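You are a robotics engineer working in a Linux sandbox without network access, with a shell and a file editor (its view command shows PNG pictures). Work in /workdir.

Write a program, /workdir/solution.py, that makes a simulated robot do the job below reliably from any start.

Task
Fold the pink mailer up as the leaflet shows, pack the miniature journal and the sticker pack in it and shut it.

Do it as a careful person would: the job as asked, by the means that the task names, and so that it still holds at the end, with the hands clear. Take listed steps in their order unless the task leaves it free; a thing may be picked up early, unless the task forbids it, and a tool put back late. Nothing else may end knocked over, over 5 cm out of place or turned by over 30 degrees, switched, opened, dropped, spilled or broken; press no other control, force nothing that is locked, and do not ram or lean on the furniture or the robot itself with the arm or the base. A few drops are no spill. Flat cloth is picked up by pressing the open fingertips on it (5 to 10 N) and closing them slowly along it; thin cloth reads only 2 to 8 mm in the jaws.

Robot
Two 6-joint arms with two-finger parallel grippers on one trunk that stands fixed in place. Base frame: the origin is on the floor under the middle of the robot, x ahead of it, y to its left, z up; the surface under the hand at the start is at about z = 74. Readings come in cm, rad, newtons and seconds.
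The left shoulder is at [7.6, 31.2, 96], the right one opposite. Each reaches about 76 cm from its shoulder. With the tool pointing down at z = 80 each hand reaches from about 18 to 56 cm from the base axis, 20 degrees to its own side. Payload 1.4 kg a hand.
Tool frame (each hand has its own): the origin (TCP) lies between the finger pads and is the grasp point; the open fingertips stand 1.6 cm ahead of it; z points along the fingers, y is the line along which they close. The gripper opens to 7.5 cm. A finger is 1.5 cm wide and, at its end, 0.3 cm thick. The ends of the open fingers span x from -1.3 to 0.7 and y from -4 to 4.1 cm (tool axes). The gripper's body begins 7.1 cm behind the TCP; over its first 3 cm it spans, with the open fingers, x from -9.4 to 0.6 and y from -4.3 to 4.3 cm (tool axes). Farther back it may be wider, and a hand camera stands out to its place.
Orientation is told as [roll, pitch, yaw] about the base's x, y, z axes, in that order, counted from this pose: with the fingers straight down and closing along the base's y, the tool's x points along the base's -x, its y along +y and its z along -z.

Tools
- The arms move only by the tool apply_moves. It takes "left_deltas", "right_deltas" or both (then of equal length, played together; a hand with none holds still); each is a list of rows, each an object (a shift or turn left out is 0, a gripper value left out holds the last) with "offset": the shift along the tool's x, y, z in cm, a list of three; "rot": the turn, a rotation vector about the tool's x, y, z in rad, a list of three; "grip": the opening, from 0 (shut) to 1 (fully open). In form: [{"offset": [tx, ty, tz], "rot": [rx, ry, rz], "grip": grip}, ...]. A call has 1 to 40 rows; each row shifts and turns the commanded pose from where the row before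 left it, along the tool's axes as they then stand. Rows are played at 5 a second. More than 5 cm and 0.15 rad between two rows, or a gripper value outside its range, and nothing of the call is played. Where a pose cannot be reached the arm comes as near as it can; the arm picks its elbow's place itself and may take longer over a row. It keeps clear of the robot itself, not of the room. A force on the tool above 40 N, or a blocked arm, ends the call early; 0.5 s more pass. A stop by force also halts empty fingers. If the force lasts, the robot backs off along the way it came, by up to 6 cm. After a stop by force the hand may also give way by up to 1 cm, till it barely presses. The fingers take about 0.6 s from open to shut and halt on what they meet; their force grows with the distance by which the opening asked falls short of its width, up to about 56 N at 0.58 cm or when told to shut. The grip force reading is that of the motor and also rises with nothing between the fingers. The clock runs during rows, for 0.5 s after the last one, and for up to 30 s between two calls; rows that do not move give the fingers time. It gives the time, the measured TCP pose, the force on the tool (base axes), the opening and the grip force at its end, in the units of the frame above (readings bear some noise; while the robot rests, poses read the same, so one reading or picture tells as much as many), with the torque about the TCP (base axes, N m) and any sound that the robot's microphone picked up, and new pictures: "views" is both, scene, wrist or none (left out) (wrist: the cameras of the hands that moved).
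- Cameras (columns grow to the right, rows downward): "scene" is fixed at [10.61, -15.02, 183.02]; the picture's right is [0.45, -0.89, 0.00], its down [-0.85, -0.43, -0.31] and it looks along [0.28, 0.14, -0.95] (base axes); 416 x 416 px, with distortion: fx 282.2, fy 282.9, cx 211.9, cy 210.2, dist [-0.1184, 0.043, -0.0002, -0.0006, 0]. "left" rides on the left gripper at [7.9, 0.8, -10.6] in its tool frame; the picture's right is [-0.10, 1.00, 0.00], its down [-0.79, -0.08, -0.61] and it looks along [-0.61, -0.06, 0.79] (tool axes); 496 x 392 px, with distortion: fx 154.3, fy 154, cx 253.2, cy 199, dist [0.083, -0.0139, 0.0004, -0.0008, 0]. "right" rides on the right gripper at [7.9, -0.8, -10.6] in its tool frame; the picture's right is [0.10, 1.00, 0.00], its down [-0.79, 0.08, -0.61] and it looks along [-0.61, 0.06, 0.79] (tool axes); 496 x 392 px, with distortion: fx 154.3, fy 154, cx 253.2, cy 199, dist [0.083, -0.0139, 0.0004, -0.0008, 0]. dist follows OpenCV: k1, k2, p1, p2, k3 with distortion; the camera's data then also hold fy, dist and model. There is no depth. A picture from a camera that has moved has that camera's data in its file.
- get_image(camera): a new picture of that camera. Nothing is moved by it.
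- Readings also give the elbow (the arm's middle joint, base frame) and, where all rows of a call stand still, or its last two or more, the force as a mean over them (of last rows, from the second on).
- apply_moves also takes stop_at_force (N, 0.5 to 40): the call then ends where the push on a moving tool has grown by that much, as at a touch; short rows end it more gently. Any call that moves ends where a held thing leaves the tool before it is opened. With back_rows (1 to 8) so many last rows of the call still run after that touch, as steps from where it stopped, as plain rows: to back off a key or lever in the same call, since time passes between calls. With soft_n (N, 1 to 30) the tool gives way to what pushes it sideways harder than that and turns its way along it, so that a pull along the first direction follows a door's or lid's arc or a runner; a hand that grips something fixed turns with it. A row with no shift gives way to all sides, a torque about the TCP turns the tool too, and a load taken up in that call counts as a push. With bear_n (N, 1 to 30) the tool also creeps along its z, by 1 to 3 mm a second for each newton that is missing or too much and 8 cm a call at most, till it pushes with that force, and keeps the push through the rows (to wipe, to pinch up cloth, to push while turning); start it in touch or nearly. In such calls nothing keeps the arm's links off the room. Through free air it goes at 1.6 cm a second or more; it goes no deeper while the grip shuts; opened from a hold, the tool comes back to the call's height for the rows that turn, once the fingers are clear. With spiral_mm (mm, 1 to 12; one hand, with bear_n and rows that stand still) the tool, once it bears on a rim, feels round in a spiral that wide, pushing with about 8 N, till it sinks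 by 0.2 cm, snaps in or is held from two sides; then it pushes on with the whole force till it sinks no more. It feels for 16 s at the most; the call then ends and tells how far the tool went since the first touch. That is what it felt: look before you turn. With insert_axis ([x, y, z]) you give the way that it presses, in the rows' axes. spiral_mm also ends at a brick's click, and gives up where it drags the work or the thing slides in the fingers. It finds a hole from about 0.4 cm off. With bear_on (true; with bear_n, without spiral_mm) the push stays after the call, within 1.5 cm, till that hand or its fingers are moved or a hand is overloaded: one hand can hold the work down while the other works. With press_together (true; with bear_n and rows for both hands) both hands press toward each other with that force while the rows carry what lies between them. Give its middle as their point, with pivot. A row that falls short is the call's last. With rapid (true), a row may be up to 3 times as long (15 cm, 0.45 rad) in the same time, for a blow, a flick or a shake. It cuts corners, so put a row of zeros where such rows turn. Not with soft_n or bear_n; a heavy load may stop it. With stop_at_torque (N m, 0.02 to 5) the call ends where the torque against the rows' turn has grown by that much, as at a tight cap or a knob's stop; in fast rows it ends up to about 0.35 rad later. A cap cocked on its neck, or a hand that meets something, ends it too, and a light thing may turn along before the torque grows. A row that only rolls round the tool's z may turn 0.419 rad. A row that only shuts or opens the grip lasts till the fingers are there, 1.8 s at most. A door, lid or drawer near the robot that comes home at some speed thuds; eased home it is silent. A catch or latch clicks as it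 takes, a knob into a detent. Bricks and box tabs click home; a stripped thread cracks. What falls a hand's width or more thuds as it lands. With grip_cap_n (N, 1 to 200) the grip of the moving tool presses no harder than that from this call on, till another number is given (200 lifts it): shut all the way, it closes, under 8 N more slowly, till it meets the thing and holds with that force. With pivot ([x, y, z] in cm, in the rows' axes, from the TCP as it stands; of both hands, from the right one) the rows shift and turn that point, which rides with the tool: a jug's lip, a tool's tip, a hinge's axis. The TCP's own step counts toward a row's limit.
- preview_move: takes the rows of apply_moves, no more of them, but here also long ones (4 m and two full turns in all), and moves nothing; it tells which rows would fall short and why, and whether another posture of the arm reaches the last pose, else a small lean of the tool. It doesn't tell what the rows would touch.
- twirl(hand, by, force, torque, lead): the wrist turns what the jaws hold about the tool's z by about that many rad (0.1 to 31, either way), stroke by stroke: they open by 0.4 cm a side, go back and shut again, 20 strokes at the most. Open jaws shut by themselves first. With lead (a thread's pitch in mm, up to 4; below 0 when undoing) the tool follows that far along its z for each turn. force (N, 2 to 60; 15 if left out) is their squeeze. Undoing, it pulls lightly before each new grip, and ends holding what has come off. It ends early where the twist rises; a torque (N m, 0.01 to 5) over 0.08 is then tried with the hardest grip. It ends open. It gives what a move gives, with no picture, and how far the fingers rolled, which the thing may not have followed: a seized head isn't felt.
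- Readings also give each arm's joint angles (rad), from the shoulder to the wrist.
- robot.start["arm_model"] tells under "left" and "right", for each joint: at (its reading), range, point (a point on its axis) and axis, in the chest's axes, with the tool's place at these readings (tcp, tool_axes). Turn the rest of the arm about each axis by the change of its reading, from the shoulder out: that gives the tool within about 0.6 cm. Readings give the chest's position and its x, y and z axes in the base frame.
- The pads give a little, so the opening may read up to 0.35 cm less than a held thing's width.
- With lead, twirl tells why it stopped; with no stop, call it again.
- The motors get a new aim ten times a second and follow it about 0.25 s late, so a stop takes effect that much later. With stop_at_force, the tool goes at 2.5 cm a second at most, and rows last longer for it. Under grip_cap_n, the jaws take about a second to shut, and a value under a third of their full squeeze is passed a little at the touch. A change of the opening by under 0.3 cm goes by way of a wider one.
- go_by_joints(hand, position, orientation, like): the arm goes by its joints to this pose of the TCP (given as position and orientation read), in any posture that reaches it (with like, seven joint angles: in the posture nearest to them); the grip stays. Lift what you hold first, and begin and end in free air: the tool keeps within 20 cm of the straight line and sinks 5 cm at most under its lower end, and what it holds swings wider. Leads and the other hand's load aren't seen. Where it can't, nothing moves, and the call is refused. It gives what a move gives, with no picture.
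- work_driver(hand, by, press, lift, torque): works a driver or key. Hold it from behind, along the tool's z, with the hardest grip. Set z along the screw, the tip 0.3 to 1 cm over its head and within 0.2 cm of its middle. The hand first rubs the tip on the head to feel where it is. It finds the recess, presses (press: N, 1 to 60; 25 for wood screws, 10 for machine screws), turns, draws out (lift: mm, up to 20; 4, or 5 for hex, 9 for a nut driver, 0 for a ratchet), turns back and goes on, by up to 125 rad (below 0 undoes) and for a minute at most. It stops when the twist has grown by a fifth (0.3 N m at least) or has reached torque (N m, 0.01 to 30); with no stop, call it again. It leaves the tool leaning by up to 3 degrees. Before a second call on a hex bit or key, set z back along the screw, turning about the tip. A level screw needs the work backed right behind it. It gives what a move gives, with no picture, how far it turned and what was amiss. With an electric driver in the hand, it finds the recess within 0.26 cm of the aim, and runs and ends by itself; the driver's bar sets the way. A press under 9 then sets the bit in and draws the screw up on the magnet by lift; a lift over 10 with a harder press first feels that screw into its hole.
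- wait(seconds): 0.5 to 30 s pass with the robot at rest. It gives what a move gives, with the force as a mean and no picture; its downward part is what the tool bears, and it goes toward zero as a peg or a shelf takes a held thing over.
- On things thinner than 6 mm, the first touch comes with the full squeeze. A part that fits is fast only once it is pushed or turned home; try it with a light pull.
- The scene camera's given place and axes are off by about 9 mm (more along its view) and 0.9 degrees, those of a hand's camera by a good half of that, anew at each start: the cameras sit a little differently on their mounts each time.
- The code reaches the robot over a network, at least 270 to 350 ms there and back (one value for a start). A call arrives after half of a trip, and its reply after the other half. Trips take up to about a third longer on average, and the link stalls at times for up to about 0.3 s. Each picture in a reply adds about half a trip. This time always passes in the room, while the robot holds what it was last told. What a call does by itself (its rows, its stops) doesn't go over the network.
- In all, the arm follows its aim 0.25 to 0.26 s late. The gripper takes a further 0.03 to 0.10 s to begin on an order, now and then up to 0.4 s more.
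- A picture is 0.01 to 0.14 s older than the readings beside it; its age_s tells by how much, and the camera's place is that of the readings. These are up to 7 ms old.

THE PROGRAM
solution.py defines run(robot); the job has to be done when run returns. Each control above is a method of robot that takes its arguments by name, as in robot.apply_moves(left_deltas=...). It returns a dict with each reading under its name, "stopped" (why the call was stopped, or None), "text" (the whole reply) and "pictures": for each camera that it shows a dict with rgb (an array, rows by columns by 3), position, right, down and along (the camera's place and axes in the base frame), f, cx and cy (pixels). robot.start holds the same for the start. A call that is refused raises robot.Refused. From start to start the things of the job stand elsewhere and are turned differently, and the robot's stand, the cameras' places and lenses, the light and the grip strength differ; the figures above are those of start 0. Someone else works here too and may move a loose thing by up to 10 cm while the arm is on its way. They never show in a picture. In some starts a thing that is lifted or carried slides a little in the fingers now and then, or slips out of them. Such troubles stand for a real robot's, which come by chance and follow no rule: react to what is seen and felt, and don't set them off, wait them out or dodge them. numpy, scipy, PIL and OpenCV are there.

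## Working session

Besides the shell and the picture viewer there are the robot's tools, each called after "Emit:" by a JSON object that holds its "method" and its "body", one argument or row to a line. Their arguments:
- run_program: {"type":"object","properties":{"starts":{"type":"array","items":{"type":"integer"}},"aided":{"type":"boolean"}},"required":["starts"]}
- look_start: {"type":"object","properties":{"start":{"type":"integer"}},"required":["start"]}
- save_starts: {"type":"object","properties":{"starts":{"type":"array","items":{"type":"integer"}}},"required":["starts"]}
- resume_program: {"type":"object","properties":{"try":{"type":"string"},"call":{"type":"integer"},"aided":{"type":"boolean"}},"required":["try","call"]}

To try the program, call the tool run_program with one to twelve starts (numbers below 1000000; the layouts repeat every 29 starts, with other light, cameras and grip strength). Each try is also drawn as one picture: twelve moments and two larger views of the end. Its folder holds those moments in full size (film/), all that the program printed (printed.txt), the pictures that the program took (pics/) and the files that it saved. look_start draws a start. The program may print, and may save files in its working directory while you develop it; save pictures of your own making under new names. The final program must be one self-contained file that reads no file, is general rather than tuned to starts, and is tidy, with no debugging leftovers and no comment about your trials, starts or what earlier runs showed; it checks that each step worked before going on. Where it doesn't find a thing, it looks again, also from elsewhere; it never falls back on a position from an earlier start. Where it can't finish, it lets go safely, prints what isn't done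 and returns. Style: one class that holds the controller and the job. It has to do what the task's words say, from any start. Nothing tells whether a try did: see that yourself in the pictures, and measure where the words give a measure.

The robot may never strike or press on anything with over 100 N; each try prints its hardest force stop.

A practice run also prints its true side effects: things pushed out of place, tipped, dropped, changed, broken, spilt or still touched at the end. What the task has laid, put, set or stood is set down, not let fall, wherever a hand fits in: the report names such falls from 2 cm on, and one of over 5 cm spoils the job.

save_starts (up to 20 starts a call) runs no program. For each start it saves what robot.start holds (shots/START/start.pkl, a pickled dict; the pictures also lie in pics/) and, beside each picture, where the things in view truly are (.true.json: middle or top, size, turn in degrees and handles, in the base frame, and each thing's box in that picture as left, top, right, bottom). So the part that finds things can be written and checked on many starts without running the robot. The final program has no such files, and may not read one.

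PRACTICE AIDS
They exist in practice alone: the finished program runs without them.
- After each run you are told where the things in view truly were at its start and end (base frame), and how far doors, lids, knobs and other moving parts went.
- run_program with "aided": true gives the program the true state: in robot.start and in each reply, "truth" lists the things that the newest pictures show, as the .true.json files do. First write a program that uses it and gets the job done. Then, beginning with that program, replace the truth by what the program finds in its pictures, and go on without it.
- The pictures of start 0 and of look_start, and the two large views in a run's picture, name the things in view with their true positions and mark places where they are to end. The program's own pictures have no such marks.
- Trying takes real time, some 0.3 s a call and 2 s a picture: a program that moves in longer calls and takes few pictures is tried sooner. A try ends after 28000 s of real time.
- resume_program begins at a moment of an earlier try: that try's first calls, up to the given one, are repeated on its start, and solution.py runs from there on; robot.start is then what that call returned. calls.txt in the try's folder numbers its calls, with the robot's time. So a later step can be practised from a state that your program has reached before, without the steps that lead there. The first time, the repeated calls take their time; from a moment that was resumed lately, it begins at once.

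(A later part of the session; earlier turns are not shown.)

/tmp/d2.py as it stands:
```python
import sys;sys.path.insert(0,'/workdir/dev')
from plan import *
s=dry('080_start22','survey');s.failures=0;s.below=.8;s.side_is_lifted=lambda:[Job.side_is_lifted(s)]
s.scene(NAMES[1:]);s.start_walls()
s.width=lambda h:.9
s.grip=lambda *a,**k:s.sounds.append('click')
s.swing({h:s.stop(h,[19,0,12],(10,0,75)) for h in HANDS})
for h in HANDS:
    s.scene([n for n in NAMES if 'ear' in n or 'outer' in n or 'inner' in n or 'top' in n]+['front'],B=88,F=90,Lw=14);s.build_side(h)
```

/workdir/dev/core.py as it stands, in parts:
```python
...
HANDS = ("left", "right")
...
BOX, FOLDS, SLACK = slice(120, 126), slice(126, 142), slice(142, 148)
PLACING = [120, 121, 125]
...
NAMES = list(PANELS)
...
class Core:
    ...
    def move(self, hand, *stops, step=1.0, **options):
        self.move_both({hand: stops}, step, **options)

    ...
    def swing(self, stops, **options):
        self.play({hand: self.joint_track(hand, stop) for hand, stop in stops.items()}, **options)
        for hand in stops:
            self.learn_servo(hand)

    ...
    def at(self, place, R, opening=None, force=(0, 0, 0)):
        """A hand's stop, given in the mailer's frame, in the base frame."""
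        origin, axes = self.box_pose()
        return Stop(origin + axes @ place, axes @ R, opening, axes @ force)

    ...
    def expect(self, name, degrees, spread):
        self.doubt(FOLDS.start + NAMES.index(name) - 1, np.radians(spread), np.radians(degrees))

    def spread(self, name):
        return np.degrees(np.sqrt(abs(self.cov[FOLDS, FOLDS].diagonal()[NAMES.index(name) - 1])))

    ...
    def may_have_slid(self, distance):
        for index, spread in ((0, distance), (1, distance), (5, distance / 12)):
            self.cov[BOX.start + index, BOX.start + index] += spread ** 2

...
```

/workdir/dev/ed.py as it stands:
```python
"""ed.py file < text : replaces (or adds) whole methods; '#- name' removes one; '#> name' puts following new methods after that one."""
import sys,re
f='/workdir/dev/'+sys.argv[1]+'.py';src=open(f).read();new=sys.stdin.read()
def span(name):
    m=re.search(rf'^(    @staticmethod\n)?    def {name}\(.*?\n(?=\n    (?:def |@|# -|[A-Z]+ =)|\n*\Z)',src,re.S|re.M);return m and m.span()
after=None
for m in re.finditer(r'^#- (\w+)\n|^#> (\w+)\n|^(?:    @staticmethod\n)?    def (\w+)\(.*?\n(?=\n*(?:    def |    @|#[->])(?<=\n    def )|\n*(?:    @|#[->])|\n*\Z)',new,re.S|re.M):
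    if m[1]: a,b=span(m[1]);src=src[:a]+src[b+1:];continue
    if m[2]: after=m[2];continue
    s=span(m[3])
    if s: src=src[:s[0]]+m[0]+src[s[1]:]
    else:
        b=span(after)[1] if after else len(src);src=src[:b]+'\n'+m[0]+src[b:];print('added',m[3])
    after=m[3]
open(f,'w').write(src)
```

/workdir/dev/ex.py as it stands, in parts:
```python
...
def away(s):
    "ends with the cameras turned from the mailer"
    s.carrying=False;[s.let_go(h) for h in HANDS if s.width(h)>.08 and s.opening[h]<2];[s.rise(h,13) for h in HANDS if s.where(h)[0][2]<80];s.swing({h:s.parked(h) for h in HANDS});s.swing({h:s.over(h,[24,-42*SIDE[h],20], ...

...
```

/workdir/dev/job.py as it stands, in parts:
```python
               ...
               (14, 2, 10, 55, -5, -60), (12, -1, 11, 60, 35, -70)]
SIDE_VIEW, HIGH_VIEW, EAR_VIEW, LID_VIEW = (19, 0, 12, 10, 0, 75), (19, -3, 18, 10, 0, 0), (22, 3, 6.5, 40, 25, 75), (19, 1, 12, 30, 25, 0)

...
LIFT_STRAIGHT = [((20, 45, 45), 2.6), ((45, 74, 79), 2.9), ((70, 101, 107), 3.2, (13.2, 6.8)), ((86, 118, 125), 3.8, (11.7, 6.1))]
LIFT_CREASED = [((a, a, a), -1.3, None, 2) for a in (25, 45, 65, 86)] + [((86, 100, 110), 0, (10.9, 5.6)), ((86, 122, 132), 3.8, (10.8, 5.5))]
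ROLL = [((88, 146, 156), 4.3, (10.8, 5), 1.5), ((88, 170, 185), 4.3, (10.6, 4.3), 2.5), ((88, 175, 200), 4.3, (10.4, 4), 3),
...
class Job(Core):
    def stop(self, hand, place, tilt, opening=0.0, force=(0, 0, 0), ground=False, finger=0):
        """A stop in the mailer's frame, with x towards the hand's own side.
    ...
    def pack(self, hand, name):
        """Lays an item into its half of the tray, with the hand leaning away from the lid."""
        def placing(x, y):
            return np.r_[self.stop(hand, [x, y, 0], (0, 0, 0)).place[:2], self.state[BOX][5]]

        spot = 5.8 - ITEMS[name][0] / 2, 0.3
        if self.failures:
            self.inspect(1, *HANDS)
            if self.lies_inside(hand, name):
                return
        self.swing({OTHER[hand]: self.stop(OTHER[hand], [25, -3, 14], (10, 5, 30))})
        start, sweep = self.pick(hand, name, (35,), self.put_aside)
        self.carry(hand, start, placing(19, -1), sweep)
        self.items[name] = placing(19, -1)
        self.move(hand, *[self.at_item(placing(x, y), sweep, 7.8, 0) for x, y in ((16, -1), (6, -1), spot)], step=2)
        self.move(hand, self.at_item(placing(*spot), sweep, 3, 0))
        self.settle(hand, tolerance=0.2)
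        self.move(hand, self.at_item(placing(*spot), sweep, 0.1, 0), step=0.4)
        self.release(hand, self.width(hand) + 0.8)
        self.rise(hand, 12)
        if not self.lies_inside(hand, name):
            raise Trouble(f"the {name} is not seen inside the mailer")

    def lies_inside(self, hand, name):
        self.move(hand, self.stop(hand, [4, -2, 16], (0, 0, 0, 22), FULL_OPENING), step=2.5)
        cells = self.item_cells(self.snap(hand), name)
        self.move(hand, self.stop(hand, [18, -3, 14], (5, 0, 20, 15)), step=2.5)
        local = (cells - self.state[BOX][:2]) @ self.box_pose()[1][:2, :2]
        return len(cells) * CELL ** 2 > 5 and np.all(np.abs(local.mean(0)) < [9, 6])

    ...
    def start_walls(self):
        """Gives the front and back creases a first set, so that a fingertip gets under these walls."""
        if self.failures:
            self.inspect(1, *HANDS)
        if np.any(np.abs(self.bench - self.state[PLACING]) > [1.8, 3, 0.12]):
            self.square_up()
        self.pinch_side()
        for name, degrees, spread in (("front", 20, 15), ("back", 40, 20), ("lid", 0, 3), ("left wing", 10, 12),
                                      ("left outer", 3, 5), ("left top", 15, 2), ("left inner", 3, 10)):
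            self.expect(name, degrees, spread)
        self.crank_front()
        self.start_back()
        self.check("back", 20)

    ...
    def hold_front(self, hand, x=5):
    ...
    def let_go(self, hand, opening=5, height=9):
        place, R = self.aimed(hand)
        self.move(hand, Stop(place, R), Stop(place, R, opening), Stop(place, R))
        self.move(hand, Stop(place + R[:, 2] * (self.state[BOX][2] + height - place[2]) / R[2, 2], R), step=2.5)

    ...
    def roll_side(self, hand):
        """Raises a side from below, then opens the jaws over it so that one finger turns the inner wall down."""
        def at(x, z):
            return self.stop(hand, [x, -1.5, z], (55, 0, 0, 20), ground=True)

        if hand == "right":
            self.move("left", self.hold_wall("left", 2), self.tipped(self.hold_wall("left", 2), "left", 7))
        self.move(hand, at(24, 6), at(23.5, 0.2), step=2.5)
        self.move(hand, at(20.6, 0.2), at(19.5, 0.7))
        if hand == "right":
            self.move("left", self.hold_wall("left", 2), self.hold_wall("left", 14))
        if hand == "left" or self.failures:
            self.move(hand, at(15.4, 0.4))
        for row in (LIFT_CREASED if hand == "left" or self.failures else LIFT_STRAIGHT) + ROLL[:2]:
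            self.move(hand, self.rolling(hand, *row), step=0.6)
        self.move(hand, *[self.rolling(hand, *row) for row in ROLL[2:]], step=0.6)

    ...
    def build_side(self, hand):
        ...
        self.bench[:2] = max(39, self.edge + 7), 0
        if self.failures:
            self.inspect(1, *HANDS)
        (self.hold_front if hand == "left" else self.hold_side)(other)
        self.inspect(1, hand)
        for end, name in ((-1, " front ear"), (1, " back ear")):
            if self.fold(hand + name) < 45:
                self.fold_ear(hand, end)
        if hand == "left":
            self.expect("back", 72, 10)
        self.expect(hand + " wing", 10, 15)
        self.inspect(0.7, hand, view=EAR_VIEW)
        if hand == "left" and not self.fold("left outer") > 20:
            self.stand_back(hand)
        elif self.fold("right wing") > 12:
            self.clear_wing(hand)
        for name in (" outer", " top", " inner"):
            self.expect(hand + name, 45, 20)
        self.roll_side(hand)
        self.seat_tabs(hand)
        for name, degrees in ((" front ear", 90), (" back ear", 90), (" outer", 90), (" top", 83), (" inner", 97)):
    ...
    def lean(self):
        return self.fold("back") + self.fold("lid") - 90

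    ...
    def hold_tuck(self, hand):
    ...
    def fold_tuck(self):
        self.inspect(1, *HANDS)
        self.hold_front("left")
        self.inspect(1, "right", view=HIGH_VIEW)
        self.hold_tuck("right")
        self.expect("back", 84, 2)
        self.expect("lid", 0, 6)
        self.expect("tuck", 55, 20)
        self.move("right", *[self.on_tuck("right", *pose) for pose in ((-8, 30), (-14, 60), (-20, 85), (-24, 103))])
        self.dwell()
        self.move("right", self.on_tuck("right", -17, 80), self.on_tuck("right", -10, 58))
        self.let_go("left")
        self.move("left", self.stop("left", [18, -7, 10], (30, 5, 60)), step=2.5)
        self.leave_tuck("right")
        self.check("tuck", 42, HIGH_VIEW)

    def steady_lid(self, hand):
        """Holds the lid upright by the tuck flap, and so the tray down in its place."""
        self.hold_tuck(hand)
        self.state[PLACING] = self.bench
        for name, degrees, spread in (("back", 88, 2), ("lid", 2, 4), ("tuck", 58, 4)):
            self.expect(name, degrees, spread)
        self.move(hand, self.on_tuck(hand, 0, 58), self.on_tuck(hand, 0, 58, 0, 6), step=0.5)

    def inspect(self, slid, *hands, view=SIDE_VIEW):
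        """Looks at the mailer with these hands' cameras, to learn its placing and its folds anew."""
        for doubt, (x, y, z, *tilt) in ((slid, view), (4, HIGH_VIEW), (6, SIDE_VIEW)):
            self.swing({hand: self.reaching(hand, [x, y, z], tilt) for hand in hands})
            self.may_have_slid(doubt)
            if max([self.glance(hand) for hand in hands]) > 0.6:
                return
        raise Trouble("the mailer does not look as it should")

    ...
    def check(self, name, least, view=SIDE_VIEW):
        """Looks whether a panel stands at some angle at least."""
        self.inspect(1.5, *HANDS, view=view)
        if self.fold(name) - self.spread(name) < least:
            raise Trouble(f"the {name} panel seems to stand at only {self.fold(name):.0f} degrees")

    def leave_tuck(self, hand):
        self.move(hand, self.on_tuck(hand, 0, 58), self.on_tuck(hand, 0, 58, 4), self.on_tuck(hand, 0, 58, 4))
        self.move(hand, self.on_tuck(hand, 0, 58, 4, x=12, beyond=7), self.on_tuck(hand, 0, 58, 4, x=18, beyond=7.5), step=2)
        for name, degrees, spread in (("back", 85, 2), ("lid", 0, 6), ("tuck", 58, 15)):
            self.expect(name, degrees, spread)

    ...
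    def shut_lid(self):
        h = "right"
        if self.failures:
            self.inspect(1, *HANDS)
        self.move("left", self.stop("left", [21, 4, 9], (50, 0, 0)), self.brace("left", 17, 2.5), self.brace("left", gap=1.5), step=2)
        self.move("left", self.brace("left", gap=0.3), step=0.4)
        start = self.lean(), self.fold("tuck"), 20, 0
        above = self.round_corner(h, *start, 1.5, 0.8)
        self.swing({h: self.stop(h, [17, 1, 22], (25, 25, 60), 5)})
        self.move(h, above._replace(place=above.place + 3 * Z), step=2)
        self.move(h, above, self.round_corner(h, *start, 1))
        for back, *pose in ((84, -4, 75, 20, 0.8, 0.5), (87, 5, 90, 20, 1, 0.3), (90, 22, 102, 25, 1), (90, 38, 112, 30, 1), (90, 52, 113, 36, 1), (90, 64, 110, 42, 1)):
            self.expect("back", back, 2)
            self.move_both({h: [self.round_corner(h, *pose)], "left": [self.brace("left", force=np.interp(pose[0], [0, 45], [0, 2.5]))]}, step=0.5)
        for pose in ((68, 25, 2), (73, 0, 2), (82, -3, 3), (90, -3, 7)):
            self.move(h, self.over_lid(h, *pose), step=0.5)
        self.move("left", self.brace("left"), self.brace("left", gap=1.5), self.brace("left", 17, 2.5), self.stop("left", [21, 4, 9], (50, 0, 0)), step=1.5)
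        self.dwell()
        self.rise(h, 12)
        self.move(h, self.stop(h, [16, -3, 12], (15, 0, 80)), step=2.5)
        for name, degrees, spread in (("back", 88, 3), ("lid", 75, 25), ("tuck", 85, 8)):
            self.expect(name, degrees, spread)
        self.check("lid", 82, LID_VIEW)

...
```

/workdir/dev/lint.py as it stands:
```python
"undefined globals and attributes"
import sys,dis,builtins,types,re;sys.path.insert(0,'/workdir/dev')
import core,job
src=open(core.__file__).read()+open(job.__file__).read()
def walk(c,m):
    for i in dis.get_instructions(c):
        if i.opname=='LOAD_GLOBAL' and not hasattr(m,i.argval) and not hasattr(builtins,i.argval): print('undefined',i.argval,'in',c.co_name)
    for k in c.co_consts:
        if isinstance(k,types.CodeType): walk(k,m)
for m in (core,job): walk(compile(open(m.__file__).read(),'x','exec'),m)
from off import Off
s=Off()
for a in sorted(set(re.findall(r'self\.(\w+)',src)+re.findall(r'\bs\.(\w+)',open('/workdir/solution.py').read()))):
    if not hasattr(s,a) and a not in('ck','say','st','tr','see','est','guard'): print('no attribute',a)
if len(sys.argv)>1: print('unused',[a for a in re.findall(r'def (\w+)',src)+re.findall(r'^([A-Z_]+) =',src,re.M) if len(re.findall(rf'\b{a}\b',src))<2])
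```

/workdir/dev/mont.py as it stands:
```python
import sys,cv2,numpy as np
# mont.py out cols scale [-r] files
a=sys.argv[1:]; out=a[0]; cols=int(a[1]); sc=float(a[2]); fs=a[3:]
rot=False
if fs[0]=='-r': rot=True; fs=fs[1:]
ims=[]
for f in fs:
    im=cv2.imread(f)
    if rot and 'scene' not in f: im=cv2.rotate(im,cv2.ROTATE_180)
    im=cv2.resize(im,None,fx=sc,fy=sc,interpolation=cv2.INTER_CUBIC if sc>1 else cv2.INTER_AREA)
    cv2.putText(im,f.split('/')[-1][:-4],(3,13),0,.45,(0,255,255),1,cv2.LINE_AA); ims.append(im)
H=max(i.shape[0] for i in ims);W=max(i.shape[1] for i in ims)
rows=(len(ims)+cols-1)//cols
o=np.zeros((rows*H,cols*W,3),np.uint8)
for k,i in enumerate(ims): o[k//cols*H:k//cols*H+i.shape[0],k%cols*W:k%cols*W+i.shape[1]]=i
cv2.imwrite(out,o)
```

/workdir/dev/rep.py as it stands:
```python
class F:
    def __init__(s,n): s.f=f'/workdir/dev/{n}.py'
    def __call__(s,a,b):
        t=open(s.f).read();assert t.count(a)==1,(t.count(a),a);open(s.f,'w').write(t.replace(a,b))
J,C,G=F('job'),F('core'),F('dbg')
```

```bash
cd /workdir; dev/R 088_start22 "CK packP" "END" "hold_front|dwell|let_go|TEXT|leave_tuck|fold_wing:79[0-2]" | sed -E 's/ [JP]\([^)]*\)?//g; s/ F=9[0-9]~.//' | grep -E "track|shut_lid|steady" | cut -c1-140; python3 dev/mont.py view/a.png 2 0.55 runs/088_start22/ov/044[67]*.jpg
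```

```text
[404] track glance:757 l 0.98 (39.4 0.5 -0.0 -88.0) B=84~1 lid=3~0 Lw=14~1 Rw=0~2
[405] track glance:757 r 0.96 (39.3 0.3 -0.0 -88.5) B=84~0 lid=3~0 Lw=14~1 Rw=0~1
[413] track glance:757 r 0.72 (39.2 0.1 -0.0 -89.6) B=84~0 lid=3~0 Lw=14~1 Rw=1~1
[427] track glance:757 l 0.93 (39.4 0.3 -0.0 -90.4) F=89~1 B=84~1 lid=2~2 tuck=59~1 Lw=14~1 Rw=1~1 |
[428] track glance:757 r 0.95 (39.4 0.1 -0.0 -90.5) F=88~1 B=83~1 lid=2~1 tuck=59~1 Lw=14~1 Rw=1~1
[433] steady_lid:744 R(6.1 3.3 19.1) e(0.3 -0.0 -0.1) f(-2 2 -7) w0.20/51.1 | M(38.4 -0.6 0.1 -90.0 0.0)
[435] track glance:757 l 0.85 (38.9 -0.1 -0.0 -88.1) F=89~1 B=86~1 lid=1~2 tuck=58~4 Lw=14~1 Rw=1~1
[446] track glance:757 l 0.93 (38.6 -0.4 -0.0 -91.2) F=89~1 B=85~1 lid=0~1 tuck=77~2 Lw=88~30 Rw=1~1
[447] track glance:757 r 0.74 (38.6 -0.4 -0.0 -91.4) F=89~1 B=84~1 lid=2~1 tuck=76~2 Lw=103~2 Rw=1~1
[452] steady_lid:744 L(-6.0 3.0 19.3) e(-0.2 -0.3 0.1) f(5 7 -10) w0.20/51.4 | M(38.4 -0.6 0.3 -91.0 1.0)
[454] track glance:757 r 0.89 (38.9 -0.2 -0.0 -92.1) F=89~0 B=87~1 lid=2~2 tuck=58~4 Lw=103~2 Rw=1~1
[465] track glance:757 l 0.93 (38.8 0.7 -0.0 -89.5) F=89~0 B=83~1 lid=6~1 tuck=80~1 Lw=103~2 Rw=99~2
[466] track glance:757 r 0.91 (38.8 0.5 -0.0 -89.6) F=89~0 B=82~1 lid=7~1 tuck=80~1 Lw=103~1 Rw=97~2
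[467] shut_lid:813 L(-3.3 8.3 4.2) e(0.2 -0.4 0.2) | F=89 B=84
[468] shut_lid:814 L(-3.3 7.2 4.4) e(0.2 -0.2 0.4)
[469] shut_lid:817 R(16.9 1.1 21.9) w4.96/0.0
[470] shut_lid:818 R(-3.0 6.4 23.1) w5.16/0.0
[471] shut_lid:819 R(-3.1 6.6 20.0) e(-0.1 0.7 0.8) w4.84/0.0 | lid=6 tuck=66
[472] shut_lid:822 R(-2.7 6.0 19.6) e(0.3 -0.2 0.0) f(-1 -1 -3) w4.32/0.1 L(-3.4 6.9 4.4) e(0.1 -0.1 0.4)
[473] shut_lid:822 R(-2.5 3.7 18.3) e(0.5 0.0 0.2) f(-1 0 -5) w4.21/0.1 L(-3.4 6.6 4.3) e(0.1 -0.2 0.3) | B=89 lid=13 tuck=85
[474] shut_lid:822 R(-2.4 0.3 16.3) e(0.6 0.1 0.6) f(-2 3 -7) w3.68/0.2 L(-3.3 6.5 4.3) | lid=29 tuck=95
[475] shut_lid:822 R(-2.4 -2.3 12.8) e(0.6 -0.8 -0.2) f(-2 5 -5) w3.54/1.4 L(-3.3 6.4 4.2) f(-1 -2 0) | lid=52 tuck=101
[476] shut_lid:822 R(-2.6 -3.4 10.3) e(0.4 -0.7 -0.5) f(-1 5 -3) w3.54/1.1 L(-3.3 6.6 4.3) e(0.2 0.1 0.3) f(-1 -3 0) | lid=63
[477] shut_lid:822 R(-2.8 -3.3 9.0) f(0 3 -1) w4.15/0.9 L(-3.3 6.7 4.3) e(0.2 0.2 0.3) f(-1 -3 0) | M(39.0 0.3 0.1 -91.0 0.0)
[478] shut_lid:824 R(-2.9 -4.5 9.2) f(0 0 -2) w3.68/0.8 | M(38.1 0.2 0.1 -89.0 0.0) lid=67 tuck=1
[479] shut_lid:824 R(-3.1 -4.2 9.6) e(-0.1 0.5 0.4) f(0 -1 -3) w3.68/0.5
[480] shut_lid:824 R(-2.9 -4.9 7.5) f(0 -1 -2) w3.68/0.1 | lid=84 tuck=95
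[481] shut_lid:824 R(-2.8 -5.0 6.3) f(0 0 -7) w3.65/0.1 | lid=92 tuck=88
[482] shut_lid:825 L(-20.9 4.1 9.2)
[485] shut_lid:828 R(16.0 -2.9 12.1)
[487] track glance:757 l 0.96 (38.0 0.8 -0.0 -88.9) F=89~0 B=92~1 lid=85~1 tuck=90~1 Lw=103~1 Rw=97~2
[488] track glance:757 r 0.94 (38.0 0.6 -0.0 -88.9) F=89~0 B=90~0 lid=87~0 tuck=88~0 Lw=103~1 Rw=97~2
```

View /workdir/view/a.png

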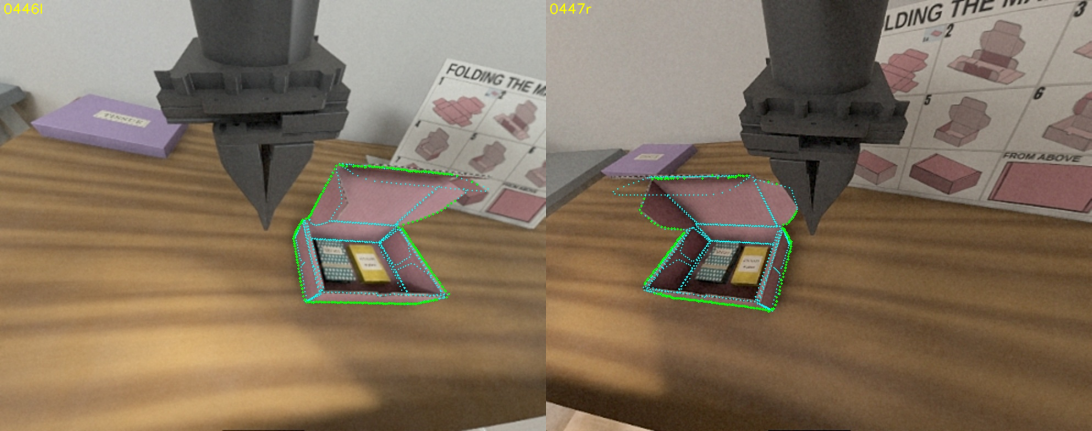

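```bash
cd /workdir/dev; python3 - <<'E'
from rep import *
J('SIDE_VIEW, HIGH_VIEW, EAR_VIEW, LID_VIEW = (19, 0, 12, 10, 0, 75), (19, -3, 18, 10, 0, 0), (22, 3, 6.5, 40, 25, 75), (19, 1, 12, 30, 25, 0)',
  'SIDE_VIEW, FRONT_VIEW, LID_VIEW = (19, 0, 12, 10, 0, 75), (17, -3, 12, 20, 10, 0), (19, 1, 12, 30, 25, 0)')
s=open(J.f).read().replace('HIGH_VIEW','FRONT_VIEW');open(J.f,'w').write(s)
J('''        if hand == "left":
            self.expect("back", 72, 10)
        self.expect(hand + " wing", 10, 15)
        self.inspect(0.7, hand, view=EAR_VIEW)
''','''        self.expect("back", 80, 8 if hand == "left" else 3)
        self.expect(hand + " wing", 10, 15)
        self.inspect(0.7, hand)
''')
J('at(24, 6), at(23.5, 0.2), step','at(24, 6), at(23.5, 0.6), step')
J('at(20.6, 0.2), at(19.5, 0.7))','at(20.6, 0.6), at(19.5, 1))')
J('self.move(hand, at(15.4, 0.4))','self.move(hand, at(17.6, 0.9))')
J('"left", 7))','"left", 8.5))')
J('LIFT_CREASED = [((a, a, a), -1.3, None, 2) for a in (25, 45, 65, 86)] + [((86, 100, 110), 0, (10.9, 5.6)), ((86, 122, 132), 3.8, (10.8, 5.5))]',
'''LIFT_CREASED = [((22, 22, 22), -0.2, None, 2), ((45, 45, 45), -1, None, 2), ((65, 65, 65), -1.3, None, 1.5), ((84, 84, 84), -1.3),
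                ((84, 100, 110), 0, (11, 5.6)), ((86, 122, 132), 3.8, (10.9, 5.5))]''')
J('''        self.hold_tuck(hand)
        self.state[PLACING] = self.bench
''','''        self.hold_tuck(hand)
''')
J('("back", 85, 2), ("lid", 0, 6), ("tuck", 58, 15)','("back", 85, 2), ("lid", 0, 5), ("tuck", 58, 3)')
J('''        self.leave_tuck("right")
''','''        self.leave_tuck("right")
        self.expect("tuck", 55, 12)
''')
J('''        if self.failures:
            self.inspect(1, *HANDS, view=FRONT_VIEW)
        self.steady_lid''','''        self.centre_tray()
        self.steady_lid''')
J('''        h = "right"
        if self.failures:
            self.inspect(1, *HANDS)
''','''        h = "right"
        self.centre_tray()
''')
J('''        if self.failures:
            self.inspect(1, *HANDS)
            if self.lies_inside(hand, name):
                return
''','''        self.centre_tray()
        if self.failures and self.lies_inside(hand, name):
            return
''')
J('self.check("lid", 82, LID_VIEW)','self.check("lid", 79, LID_VIEW)')
J('''        if np.any(np.abs(self.bench - self.state[PLACING]) > [1.8, 3, 0.12]):
''','''        if self.astray():
''')
J('''            self.may_have_slid(doubt)
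''','''            self.may_have_slid(doubt)
            self.cov[FOLDS, FOLDS] += np.diag([np.radians(2) ** 2 * (name in ("front", "back", "lid") and self.spread(name) > 0) for name in NAMES[1:]])
''')
J('''        self.items[name] = placing(19, -1)
''','''        self.items[name] = placing(19, -1)
        self.inspect(1, OTHER[hand])
''')
J('self.swing({OTHER[hand]: self.stop(OTHER[hand], [25, -3, 14], (10, 5, 30))})\n        ','')
E
python3 ed.py job <<'E'
#> hold_front
    def astray(self):
        return np.any(np.abs(self.bench - self.state[PLACING]) > [2.2, 3, 0.12])

    def centre_tray(self):
        """Brings the open tray back to its place if it has been pushed away."""
        if self.failures:
            self.inspect(1, *HANDS, view=FRONT_VIEW)
        if self.astray() and self.lean() < 12:
            self.hold_front("left")
            self.let_go("left")
            self.inspect(1, *HANDS)
E
python3 lint.py; python3 /tmp/d2.py 2>&1 | tail -3| cut -c1-200; cd ..; dev/F <<'E'
def exp(s): go(s)
E
```

```text
added astray
added centre_tray
<module>:9/build_side:701/roll_side:636 l other 0.2 @[-8.2 -1.5  2.9]
<module>:9/build_side:702/seat_tabs:644 l other -0.4 @[-8.5  3.6  2.1]
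<module>:9/build_side:691/fold_ear:557 r right wing:body 0.0 @[6.1 4.3 3.3]
```

Emit:
{"method": "run_program", "body": {
  "starts": [3,5,0,4,6,9],
  "aided": true
}}

```text
start 3: the program ran to its end; ended at 605 s after 251 calls; force stops 0; side effects: none; picture: runs/089_start3/film.png
truly, at the start (base frame, cm): pink mailer middle [48.2, -3.1, 74.1], turned -8.0 degrees; miniature journal middle [41.0, 36.3, 74.9], turned -58.0 degrees; pink mailer inside top [48.3, -2.7, 74.3], turned -8.0 degrees; sticker pack middle [58.6, -33.9, 74.8], turned -29.0 degrees; pink mailer left back ear middle [37.5, 7.3, 74.1], turned to 0.0 degrees (shut 90.0, open 0.0); pink mailer left lid wing middle [40.1, 15.9, 74.1], turned to 0.0 degrees (shut 90.0, open 0.0); pink mailer left inner wall middle [29.1, -0.3, 74.1], turned to -0.0 degrees (shut 90.0, open 0.0); pink mailer left wall top middle [32.3, -0.8, 74.1], turned to -0.0 degrees (shut 90.0, open 0.0); pink mailer left outer wall middle [35.6, -1.3, 74.1], turned to -0.0 degrees (shut 90.0, open 0.0); pink mailer lid middle [50.8, 14.2, 74.1], turned to -0.0 degrees (shut 90.0, open 0.0); pink mailer back wall middle [49.5, 5.6, 74.1], turned to -0.0 degrees (shut 90.0, open 0.0); pink mailer tuck flap middle [52.0, 22.5, 74.1], turned to -0.0 degrees (shut 90.0, open 0.0); pink mailer left front ear middle [35.0, -10.0, 74.1], turned to -0.0 degrees (shut 90.0, open 0.0); pink mailer front wall middle [46.9, -11.9, 74.1], turned to 0.0 degrees (shut 90.0, open 0.0); pink mailer right lid wing middle [61.6, 12.7, 74.1], turned to 0.0 degrees (shut 90.0, open 0.0); pink mailer right back ear middle [61.5, 3.7, 74.1], turned to 0.0 degrees (shut 90.0, open 0.0)
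truly, at the end (base frame, cm): pink mailer middle [39.5, -0.3, 74.1], turned -93.0 degrees; miniature journal middle [43.4, 43.5, 74.9], turned -91.0 degrees; pink mailer inside top [39.9, -0.4, 74.3], turned -93.0 degrees; sticker pack middle [42.3, -42.8, 74.8], turned -93.0 degrees; pink mailer right inner wall middle [38.4, -19.6, 74.3], turned to 0.0 degrees (shut 90.0, open 0.0); pink mailer right front ear middle [32.9, -12.1, 77.0], turned to -0.4 degrees (shut 90.0, open 0.0); pink mailer right wall top middle [38.6, -16.4, 74.2], turned to 1.0 degrees (shut 90.0, open 0.0); pink mailer left wall top middle [40.0, 9.2, 80.2], turned to 69.6 degrees (shut 90.0, open 0.0); pink mailer left front ear middle [36.7, 9.3, 77.0], turned to 89.6 degrees (shut 90.0, open 0.0); pink mailer right lid wing middle [45.9, -11.6, 85.9], turned to 0.3 degrees (shut 90.0, open 0.0); pink mailer left lid wing middle [46.6, 10.1, 85.9], turned to 13.6 degrees (shut 90.0, open 0.0); pink mailer right outer wall middle [38.8, -13.1, 74.2], turned to 0.3 degrees (shut 90.0, open 0.0); pink mailer left outer wall middle [40.0, 9.5, 77.1], turned to 89.8 degrees (shut 90.0, open 0.0); pink mailer left inner wall middle [40.0, 8.8, 77.4], turned to 108.6 degrees (shut 90.0, open 0.0); pink mailer right back ear middle [45.1, -12.8, 76.9], turned to -0.9 degrees (shut 90.0, open 0.0); pink mailer left back ear middle [43.6, 9.0, 77.3], turned to 89.5 degrees (shut 90.0, open 0.0)
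truly, parts that move: pink mailer left back ear turns from 90 (shut) to 0 (open) degrees: 0 at the start, -9.7 to 157.6 on the way, 89.5 at the end; pink mailer left lid wing turns from 90 (shut) to 0 (open) degrees: 0 at the start, 0 to 28.5 on the way, 13.6 at the end; pink mailer left inner wall turns from 90 (shut) to 0 (open) degrees: -0 at the start, -0 to 109 on the way, 108.6 at the end; pink mailer left wall top turns from 90 (shut) to 0 (open) degrees: -0 at the start, -0 to 91.1 on the way, 69.6 at the end; pink mailer left outer wall turns from 90 (shut) to 0 (open) degrees: -0 at the start, -0.2 to 90.4 on the way, 89.8 at the end; pink mailer lid turns from 90 (shut) to 0 (open) degrees: -0 at the start, -0 to 15.2 on the way, 3 at the end; pink mailer back wall turns from 90 (shut) to 0 (open) degrees: -0 at the start, -0.5 to 110.5 on the way, 83 at the end; pink mailer tuck flap turns from 90 (shut) to 0 (open) degrees: -0 at the start, -0 to -0 on the way, 0 at the end

start 5: the program ran to its end; ended at 606 s after 247 calls; force stops 0; side effects: none; picture: runs/089_start5/film.png
truly, at the start (base frame, cm): pink mailer middle [46.8, 11.4, 74.1], turned -126.0 degrees; miniature journal middle [48.4, 36.7, 74.9], turned 79.0 degrees; pink mailer inside top [47.2, 11.2, 74.3], turned -126.0 degrees; sticker pack middle [68.3, -16.5, 74.8], turned 175.0 degrees; pink mailer left front ear middle [46.8, 26.3, 74.1], turned to -0.0 degrees (shut 90.0, open 0.0); pink mailer right inner wall middle [35.6, -4.3, 74.1], turned to 0.0 degrees (shut 90.0, open 0.0); pink mailer front wall middle [39.7, 16.6, 74.1], turned to 0.0 degrees (shut 90.0, open 0.0)
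truly, at the end (base frame, cm): pink mailer middle [41.1, -0.4, 74.1], turned -91.0 degrees; miniature journal middle [46.5, 43.8, 74.9], turned 90.0 degrees; pink mailer inside top [41.5, -0.4, 74.3], turned -91.0 degrees; sticker pack middle [46.1, -42.0, 74.8], turned 89.0 degrees; pink mailer right inner wall middle [40.9, -19.7, 74.2], turned to -0.0 degrees (shut 90.0, open 0.0); pink mailer left wall top middle [41.3, 13.1, 79.1], turned to 42.9 degrees (shut 90.0, open 0.0); pink mailer right wall top middle [41.0, -16.5, 74.2], turned to 1.1 degrees (shut 90.0, open 0.0); pink mailer left inner wall middle [41.3, 10.5, 80.8], turned to 58.4 degrees (shut 90.0, open 0.0); pink mailer left front ear middle [37.6, 9.5, 77.2], turned to 82.1 degrees (shut 90.0, open 0.0); pink mailer right outer wall middle [41.0, -13.2, 74.2], turned to 0.1 degrees (shut 90.0, open 0.0); pink mailer left outer wall middle [41.3, 11.3, 76.5], turned to 51.2 degrees (shut 90.0, open 0.0); pink mailer right lid wing middle [48.5, -11.4, 85.8], turned to 0.3 degrees (shut 90.0, open 0.0); pink mailer left lid wing middle [48.2, 10.3, 85.9], turned to 14.2 degrees (shut 90.0, open 0.0); pink mailer right back ear middle [47.3, -12.6, 76.9], turned to -0.8 degrees (shut 90.0, open 0.0); pink mailer left back ear middle [45.0, 9.3, 77.3], turned to 85.7 degrees (shut 90.0, open 0.0)
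truly, parts that move: pink mailer left front ear turns from 90 (shut) to 0 (open) degrees: -0 at the start, -14.7 to 139.2 on the way, 82.1 at the end; pink mailer right inner wall turns from 90 (shut) to 0 (open) degrees: 0 at the start, 0 to 0 on the way, -0 at the end; pink mailer front wall turns from 90 (shut) to 0 (open) degrees: 0 at the start, -0.1 to 141.8 on the way, 84.1 at the end; pink mailer left outer wall turns from 90 (shut) to 0 (open) degrees: -0 at the start, -0.4 to 90.4 on the way, 51.2 at the end; pink mailer left wall top turns from 90 (shut) to 0 (open) degrees: 0 at the start, 0 to 76.5 on the way, 42.9 at the end; pink mailer left inner wall turns from 90 (shut) to 0 (open) degrees: 0 at the start, 0 to 111.2 on the way, 58.4 at the end; pink mailer right front ear turns from 90 (shut) to 0 (open) degrees: -0 at the start, -14.7 to 1.3 on the way, -0.4 at the end; pink mailer right wall top turns from 90 (shut) to 0 (open) degrees: 0 at the start, 0 to 1.6 on the way, 1.1 at the end

start 0: the program ran to its end; ended at 591 s after 236 calls; force stops 0; side effects: none; picture: runs/089_start0/film.png
truly, at the start (base frame, cm): pink mailer middle [35.0, 1.2, 74.1], turned -55.0 degrees; miniature journal middle [53.3, 29.2, 74.9], turned 120.0 degrees; pink mailer inside top [35.3, 1.4, 74.3], turned -55.0 degrees; sticker pack middle [38.1, -25.6, 74.8], turned -54.0 degrees; pink mailer left inner wall middle [24.0, 17.0, 74.1], turned to 0.0 degrees (shut 90.0, open 0.0); pink mailer right front ear middle [34.7, -13.8, 74.1], turned to -0.0 degrees (shut 90.0, open 0.0); pink mailer left lid wing middle [43.3, 20.1, 74.1], turned to 0.0 degrees (shut 90.0, open 0.0); pink mailer left back ear middle [35.2, 16.1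, 74.1], turned to 0.0 degrees (shut 90.0, open 0.0); pink mailer left wall top middle [25.8, 14.4, 74.1], turned to 0.0 degrees (shut 90.0, open 0.0); pink mailer right inner wall middle [46.0, -14.7, 74.1], turned to 0.0 degrees (shut 90.0, open 0.0); pink mailer left outer wall middle [27.7, 11.7, 74.1], turned to -0.0 degrees (shut 90.0, open 0.0)
truly, at the end (base frame, cm): pink mailer middle [38.9, -0.4, 74.1], turned -90.0 degrees; miniature journal middle [42.5, 45.5, 74.9], turned 90.0 degrees; pink mailer inside top [39.3, -0.4, 74.3], turned -90.0 degrees; sticker pack middle [43.2, -41.7, 74.8], turned -90.0 degrees; pink mailer right inner wall middle [38.9, -19.8, 74.2], turned to -0.0 degrees (shut 90.0, open 0.0); pink mailer right wall top middle [38.9, -16.5, 74.2], turned to 0.8 degrees (shut 90.0, open 0.0); pink mailer left wall top middle [38.8, 13.1, 79.1], turned to 45.7 degrees (shut 90.0, open 0.0); pink mailer left inner wall middle [38.8, 10.4, 80.6], turned to 58.2 degrees (shut 90.0, open 0.0); pink mailer right outer wall middle [38.9, -13.2, 74.2], turned to 0.2 degrees (shut 90.0, open 0.0); pink mailer right lid wing middle [46.0, -11.3, 85.8], turned to 0.3 degrees (shut 90.0, open 0.0); pink mailer left front ear middle [35.1, 9.4, 77.3], turned to 81.5 degrees (shut 90.0, open 0.0); pink mailer left outer wall middle [38.8, 11.3, 76.5], turned to 51.0 degrees (shut 90.0, open 0.0); pink mailer left lid wing middle [45.4, 10.4, 85.9], turned to 13.9 degrees (shut 90.0, open 0.0); pink mailer right back ear middle [45.2, -12.5, 76.9], turned to -0.8 degrees (shut 90.0, open 0.0); pink mailer left back ear middle [42.5, 9.3, 77.3], turned to 85.8 degrees (shut 90.0, open 0.0)
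truly, parts that move: pink mailer left inner wall turns from 90 (shut) to 0 (open) degrees: 0 at the start, 0 to 108.1 on the way, 58.2 at the end; pink mailer right front ear turns from 90 (shut) to 0 (open) degrees: -0 at the start, -11.3 to 0.9 on the way, -0.5 at the end; pink mailer left lid wing turns from 90 (shut) to 0 (open) degrees: 0 at the start, 0 to 29.1 on the way, 13.9 at the end; pink mailer left back ear turns from 90 (shut) to 0 (open) degrees: 0 at the start, -10.2 to 161.1 on the way, 85.8 at the end; pink mailer left wall top turns from 90 (shut) to 0 (open) degrees: 0 at the start, 0 to 80.6 on the way, 45.7 at the end; pink mailer right inner wall turns from 90 (shut) to 0 (open) degrees: 0 at the start, 0 to 0 on the way, -0 at the end; pink mailer left outer wall turns from 90 (shut) to 0 (open) degrees: -0 at the start, -0 to 90.4 on the way, 51 at the end; pink mailer right wall top turns from 90 (shut) to 0 (open) degrees: 0 at the start, 0 to 1 on the way, 0.8 at the end

start 4: the program ran to its end; ended at 581 s after 240 calls; force stops 0; side effects: none; picture: runs/089_start4/film.png
truly, at the start (base frame, cm): pink mailer middle [38.5, -7.6, 74.1], turned -89.0 degrees; miniature journal middle [32.6, 30.4, 74.9], turned 143.0 degrees; pink mailer inside top [38.9, -7.6, 74.3], turned -89.0 degrees; sticker pack middle [36.0, -39.8, 74.8], turned 162.0 degrees; pink mailer left front ear middle [29.6, 4.4, 74.1], turned to -0.0 degrees (shut 90.0, open 0.0); pink mailer left outer wall middle [38.3, 5.2, 74.1], turned to -0.0 degrees (shut 90.0, open 0.0); pink mailer left wall top middle [38.3, 8.5, 74.1], turned to 0.0 degrees (shut 90.0, open 0.0); pink mailer left inner wall middle [38.2, 11.7, 74.1],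 turned to 0.0 degrees (shut 90.0, open 0.0); pink mailer front wall middle [29.6, -7.7, 74.1], turned to 0.0 degrees (shut 90.0, open 0.0); pink mailer right front ear middle [29.9, -19.8, 74.1], turned to -0.0 degrees (shut 90.0, open 0.0); pink mailer right outer wall middle [38.6, -20.4, 74.1], turned to -0.0 degrees (shut 90.0, open 0.0); pink mailer left back ear middle [47.0, 4.6, 74.1], turned to 0.0 degrees (shut 90.0, open 0.0); pink mailer right wall top middle [38.6, -23.7, 74.1], turned to 0.0 degrees (shut 90.0, open 0.0); pink mailer right inner wall middle [38.7, -26.9, 74.1], turned to 0.0 degrees (shut 90.0, open 0.0); pink mailer back wall middle [47.3, -7.5, 74.1], turned to -0.0 degrees (shut 90.0, open 0.0); pink mailer right back ear middle [47.3, -19.6, 74.1], turned to 0.0 degrees (shut 90.0, open 0.0)
truly, at the end (base frame, cm): pink mailer middle [39.5, -1.2, 74.1], turned -93.0 degrees; miniature journal middle [43.7, 44.3, 74.9], turned 90.0 degrees; pink mailer inside top [39.9, -1.2, 74.3], turned -93.0 degrees; sticker pack middle [41.6, -42.5, 74.8], turned -90.0 degrees; pink mailer right inner wall middle [38.4, -20.5, 74.2], turned to -0.0 degrees (shut 90.0, open 0.0); pink mailer right front ear middle [32.3, -12.9, 76.9], turned to -7.4 degrees (shut 90.0, open 0.0); pink mailer right wall top middle [38.6, -17.2, 74.2], turned to 0.9 degrees (shut 90.0, open 0.0); pink mailer left wall top middle [40.3, 12.3, 79.1], turned to 46.6 degrees (shut 90.0, open 0.0); pink mailer left inner wall middle [40.1, 9.6, 80.6], turned to 58.0 degrees (shut 90.0, open 0.0); pink mailer right outer wall middle [38.7, -14.0, 74.2], turned to 0.3 degrees (shut 90.0, open 0.0); pink mailer right lid wing middle [46.3, -12.5, 85.8], turned to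 0.1 degrees (shut 90.0, open 0.0); pink mailer left front ear middle [36.5, 8.8, 77.2], turned to 82.8 degrees (shut 90.0, open 0.0); pink mailer left outer wall middle [40.2, 10.5, 76.5], turned to 51.1 degrees (shut 90.0, open 0.0); pink mailer left lid wing middle [47.0, 9.2, 85.9], turned to 13.9 degrees (shut 90.0, open 0.0); pink mailer right back ear middle [45.1, -13.6, 76.9], turned to -0.9 degrees (shut 90.0, open 0.0); pink mailer left back ear middle [43.7, 8.2, 77.3], turned to 86.4 degrees (shut 90.0, open 0.0)
truly, parts that move: pink mailer left front ear turns from 90 (shut) to 0 (open) degrees: -0 at the start, -20.4 to 138.1 on the way, 82.8 at the end; pink mailer left outer wall turns from 90 (shut) to 0 (open) degrees: -0 at the start, -0.2 to 90.4 on the way, 51.1 at the end; pink mailer left wall top turns from 90 (shut) to 0 (open) degrees: 0 at the start, 0 to 83.2 on the way, 46.6 at the end; pink mailer left inner wall turns from 90 (shut) to 0 (open) degrees: 0 at the start, 0 to 108.9 on the way, 58 at the end; pink mailer front wall turns from 90 (shut) to 0 (open) degrees: 0 at the start, 0 to 143.7 on the way, 85 at the end; pink mailer right front ear turns from 90 (shut) to 0 (open) degrees: -0 at the start, -20.4 to 0.7 on the way, -7.4 at the end; pink mailer right outer wall turns from 90 (shut) to 0 (open) degrees: -0 at the start, -0.1 to 4.1 on the way, 0.3 at the end; pink mailer left back ear turns from 90 (shut) to 0 (open) degrees: 0 at the start, -11 to 163.7 on the way, 86.4 at the end

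start 6: the program ran to its end; ended at 679 s after 292 calls; force stops 0; side effects: mailer front is still touched; mailer left side is still touched; mailer left inner is still touched; picture: runs/089_start6/film.png
truly, at the start (base frame, cm): pink mailer middle [43.9, 9.0, 74.1], turned -65.0 degrees; miniature journal middle [36.8, 37.6, 74.9], turned 145.0 degrees; pink mailer inside top [44.3, 9.2, 74.3], turned -65.0 degrees; sticker pack middle [56.2, -26.7, 74.8], turned 17.0 degrees; pink mailer right front ear middle [41.0, -5.6, 74.1], turned to -0.0 degrees (shut 90.0, open 0.0); pink mailer front wall middle [35.9, 5.3, 74.1], turned to 0.0 degrees (shut 90.0, open 0.0); pink mailer left wall top middle [37.2, 23.6, 74.1], turned to 0.0 degrees (shut 90.0, open 0.0); pink mailer left inner wall middle [35.9, 26.6, 74.1], turned to 0.0 degrees (shut 90.0, open 0.0); pink mailer left front ear middle [30.9, 16.4, 74.1], turned to -0.0 degrees (shut 90.0, open 0.0); pink mailer left outer wall middle [38.6, 20.6, 74.1], turned to -0.0 degrees (shut 90.0, open 0.0); pink mailer right outer wall middle [49.2, -2.6, 74.1], turned to -0.0 degrees (shut 90.0, open 0.0); pink mailer right wall top middle [50.6, -5.6, 74.1], turned to 0.0 degrees (shut 90.0, open 0.0); pink mailer right inner wall middle [51.9, -8.6, 74.1], turned to 0.0 degrees (shut 90.0, open 0.0); pink mailer left back ear middle [46.8, 23.6, 74.1], turned to 0.0 degrees (shut 90.0, open 0.0); pink mailer right back ear middle [56.9, 1.6, 74.1], turned to 0.0 degrees (shut 90.0, open 0.0); pink mailer back wall middle [52.0, 12.7, 74.1], turned to -0.0 degrees (shut 90.0, open 0.0)
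truly, at the end (base frame, cm): pink mailer middle [39.5, -0.1, 74.2], turned -91.0 degrees; miniature journal middle [42.7, 44.3, 74.9], turned 90.0 degrees; pink mailer inside top [39.9, -0.2, 74.3], turned -91.0 degrees; sticker pack middle [43.2, -41.5, 74.8], turned -90.0 degrees; pink mailer left back ear middle [43.3, 9.3, 77.3], turned to 90.1 degrees (shut 90.0, open 0.0); pink mailer left inner wall middle [39.7, 8.9, 77.4], turned to 108.1 degrees (shut 90.0, open 0.0); pink mailer left outer wall middle [39.7, 9.7, 77.1], turned to 89.9 degrees (shut 90.0, open 0.0); pink mailer left wall top middle [39.7, 9.4, 80.2], turned to 69.3 degrees (shut 90.0, open 0.0); pink mailer front wall middle [33.6, 0.0, 77.1], turned to 90.1 degrees (shut 90.0, open 0.0); pink mailer left front ear middle [36.4, 9.4, 77.0], turned to 89.6 degrees (shut 90.0, open 0.0); pink mailer right front ear middle [33.3, -12.1, 77.0], turned to -0.4 degrees (shut 90.0, open 0.0); pink mailer left lid wing middle [46.5, 10.5, 85.9], turned to 13.8 degrees (shut 90.0, open 0.0); pink mailer back wall middle [45.7, -0.3, 77.1], turned to 82.9 degrees (shut 90.0, open 0.0); pink mailer right outer wall middle [39.2, -12.9, 74.2], turned to 0.2 degrees (shut 90.0, open 0.0); pink mailer right wall top middle [39.1, -16.2, 74.2], turned to 0.8 degrees (shut 90.0, open 0.0); pink mailer lid middle [46.8, -0.3, 85.7], turned to 0.6 degrees (shut 90.0, open 0.0)
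truly, parts that move: pink mailer right front ear turns from 90 (shut) to 0 (open) degrees: -0 at the start, -12.5 to 0.8 on the way, -0.4 at the end; pink mailer front wall turns from 90 (shut) to 0 (open) degrees: 0 at the start, 0 to 140.8 on the way, 90.1 at the end; pink mailer left wall top turns from 90 (shut) to 0 (open) degrees: 0 at the start, 0 to 80.5 on the way, 69.3 at the end; pink mailer left inner wall turns from 90 (shut) to 0 (open) degrees: 0 at the start, -0.1 to 108.5 on the way, 108.1 at the end; pink mailer left front ear turns from 90 (shut) to 0 (open) degrees: -0 at the start, -12.5 to 138.3 on the way, 89.6 at the end; pink mailer left outer wall turns from 90 (shut) to 0 (open) degrees: -0 at the start, -0 to 90.4 on the way, 89.9 at the end; pink mailer right outer wall turns from 90 (shut) to 0 (open) degrees: -0 at the start, -0.1 to 4.2 on the way, 0.2 at the end; pink mailer right wall top turns from 90 (shut) to 0 (open) degrees: 0 at the start, 0 to 0.9 on the way, 0.8 at the end
Trouble: the right hand cannot reach [ 41.8 -42.1  82. ].
Trouble: the sticker pack is not to be seen lying flat.

start 9: the program ran to its end; ended at 478 s after 219 calls; force stops 0; side effects: none; picture: runs/089_start9/film.png
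truly, at the start (base frame, cm): pink mailer middle [48.7, -9.7, 74.1], turned -124.0 degrees; miniature journal middle [43.1, 18.1, 74.9], turned 102.0 degrees; pink mailer inside top [49.0, -9.9, 74.3], turned -124.0 degrees; sticker pack middle [43.5, -37.1, 74.8], turned -142.0 degrees; pink mailer front wall middle [41.4, -4.7, 74.1], turned to 0.0 degrees (shut 90.0, open 0.0); pink mailer right front ear middle [34.7, -14.8, 74.1], turned to -0.0 degrees (shut 90.0, open 0.0); pink mailer right wall top middle [39.7, -23.0, 74.1], turned to 0.0 degrees (shut 90.0, open 0.0); pink mailer right inner wall middle [37.9, -25.7, 74.1], turned to 0.0 degrees (shut 90.0, open 0.0); pink mailer right outer wall middle [41.5, -20.3, 74.1], turned to -0.0 degrees (shut 90.0, open 0.0); pink mailer left front ear middle [48.2, 5.3, 74.1], turned to -0.0 degrees (shut 90.0, open 0.0); pink mailer right back ear middle [49.1, -24.6, 74.1], turned to 0.0 degrees (shut 90.0, open 0.0); pink mailer left outer wall middle [55.8, 1.0, 74.1], turned to -0.0 degrees (shut 90.0, open 0.0); pink mailer left wall top middle [57.7, 3.7, 74.1], turned to 0.0 degrees (shut 90.0, open 0.0); pink mailer back wall middle [56.0, -14.6, 74.1], turned to -0.0 degrees (shut 90.0, open 0.0); pink mailer left inner wall middle [59.5, 6.4, 74.1], turned to 0.0 degrees (shut 90.0, open 0.0); pink mailer right lid wing middle [57.2, -28.6, 74.1], turned to 0.0 degrees (shut 90.0, open 0.0)
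truly, at the end (base frame, cm): pink mailer middle [42.8, 3.0, 74.1], turned -92.0 degrees; miniature journal middle [45.3, 44.8, 74.9], turned 91.0 degrees; pink mailer inside top [43.2, 3.0, 74.3], turned -92.0 degrees; sticker pack middle [46.4, -40.8, 74.8], turned -89.0 degrees; pink mailer left inner wall middle [43.4, 21.8, 76.0], turned to 7.8 degrees (shut 90.0, open 0.0); pink mailer left front ear middle [34.4, 15.4, 74.2], turned to 0.1 degrees (shut 90.0, open 0.0); pink mailer left wall top middle [43.3, 19.0, 74.3], turned to 23.7 degrees (shut 90.0, open 0.0); pink mailer right inner wall middle [42.1, -16.3, 74.2], turned to -0.0 degrees (shut 90.0, open 0.0); pink mailer left outer wall middle [43.2, 15.8, 74.2], turned to 0.3 degrees (shut 90.0, open 0.0); pink mailer right wall top middle [42.2, -13.1, 74.2], turned to 0.0 degrees (shut 90.0, open 0.0); pink mailer right front ear middle [33.7, -8.8, 74.2], turned to 0.0 degrees (shut 90.0, open 0.0); pink mailer right outer wall middle [42.3, -9.8, 74.2], turned to 0.0 degrees (shut 90.0, open 0.0); pink mailer left back ear middle [51.9, 14.8, 74.2], turned to 0.1 degrees (shut 90.0, open 0.0)
truly, parts that move: pink mailer front wall turns from 90 (shut) to 0 (open) degrees: 0 at the start, 0 to 0.1 on the way, 0.1 at the end; pink mailer right front ear turns from 90 (shut) to 0 (open) degrees: -0 at the start, -0 to -0 on the way, 0 at the end; pink mailer right wall top turns from 90 (shut) to 0 (open) degrees: 0 at the start, 0 to 0 on the way, 0 at the end; pink mailer right inner wall turns from 90 (shut) to 0 (open) degrees: 0 at the start, 0 to 0 on the way, -0 at the end; pink mailer right outer wall turns from 90 (shut) to 0 (open) degrees: -0 at the start, -0 to 0.1 on the way,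 0 at the end; pink mailer left front ear turns from 90 (shut) to 0 (open) degrees: -0 at the start, -0 to 0.2 on the way, 0.1 at the end; pink mailer right back ear turns from 90 (shut) to 0 (open) degrees: 0 at the start, 0 to 0.1 on the way, 0.1 at the end; pink mailer left outer wall turns from 90 (shut) to 0 (open) degrees: -0 at the start, -0.1 to 4.2 on the way, 0.3 at the end
Trouble: the blank's edge could not be lifted off the table.
Trouble: the blank's edge could not be lifted off the table.
Trouble: the blank's edge could not be lifted off the table.
Trouble: the blank's edge could not be lifted off the table.
```

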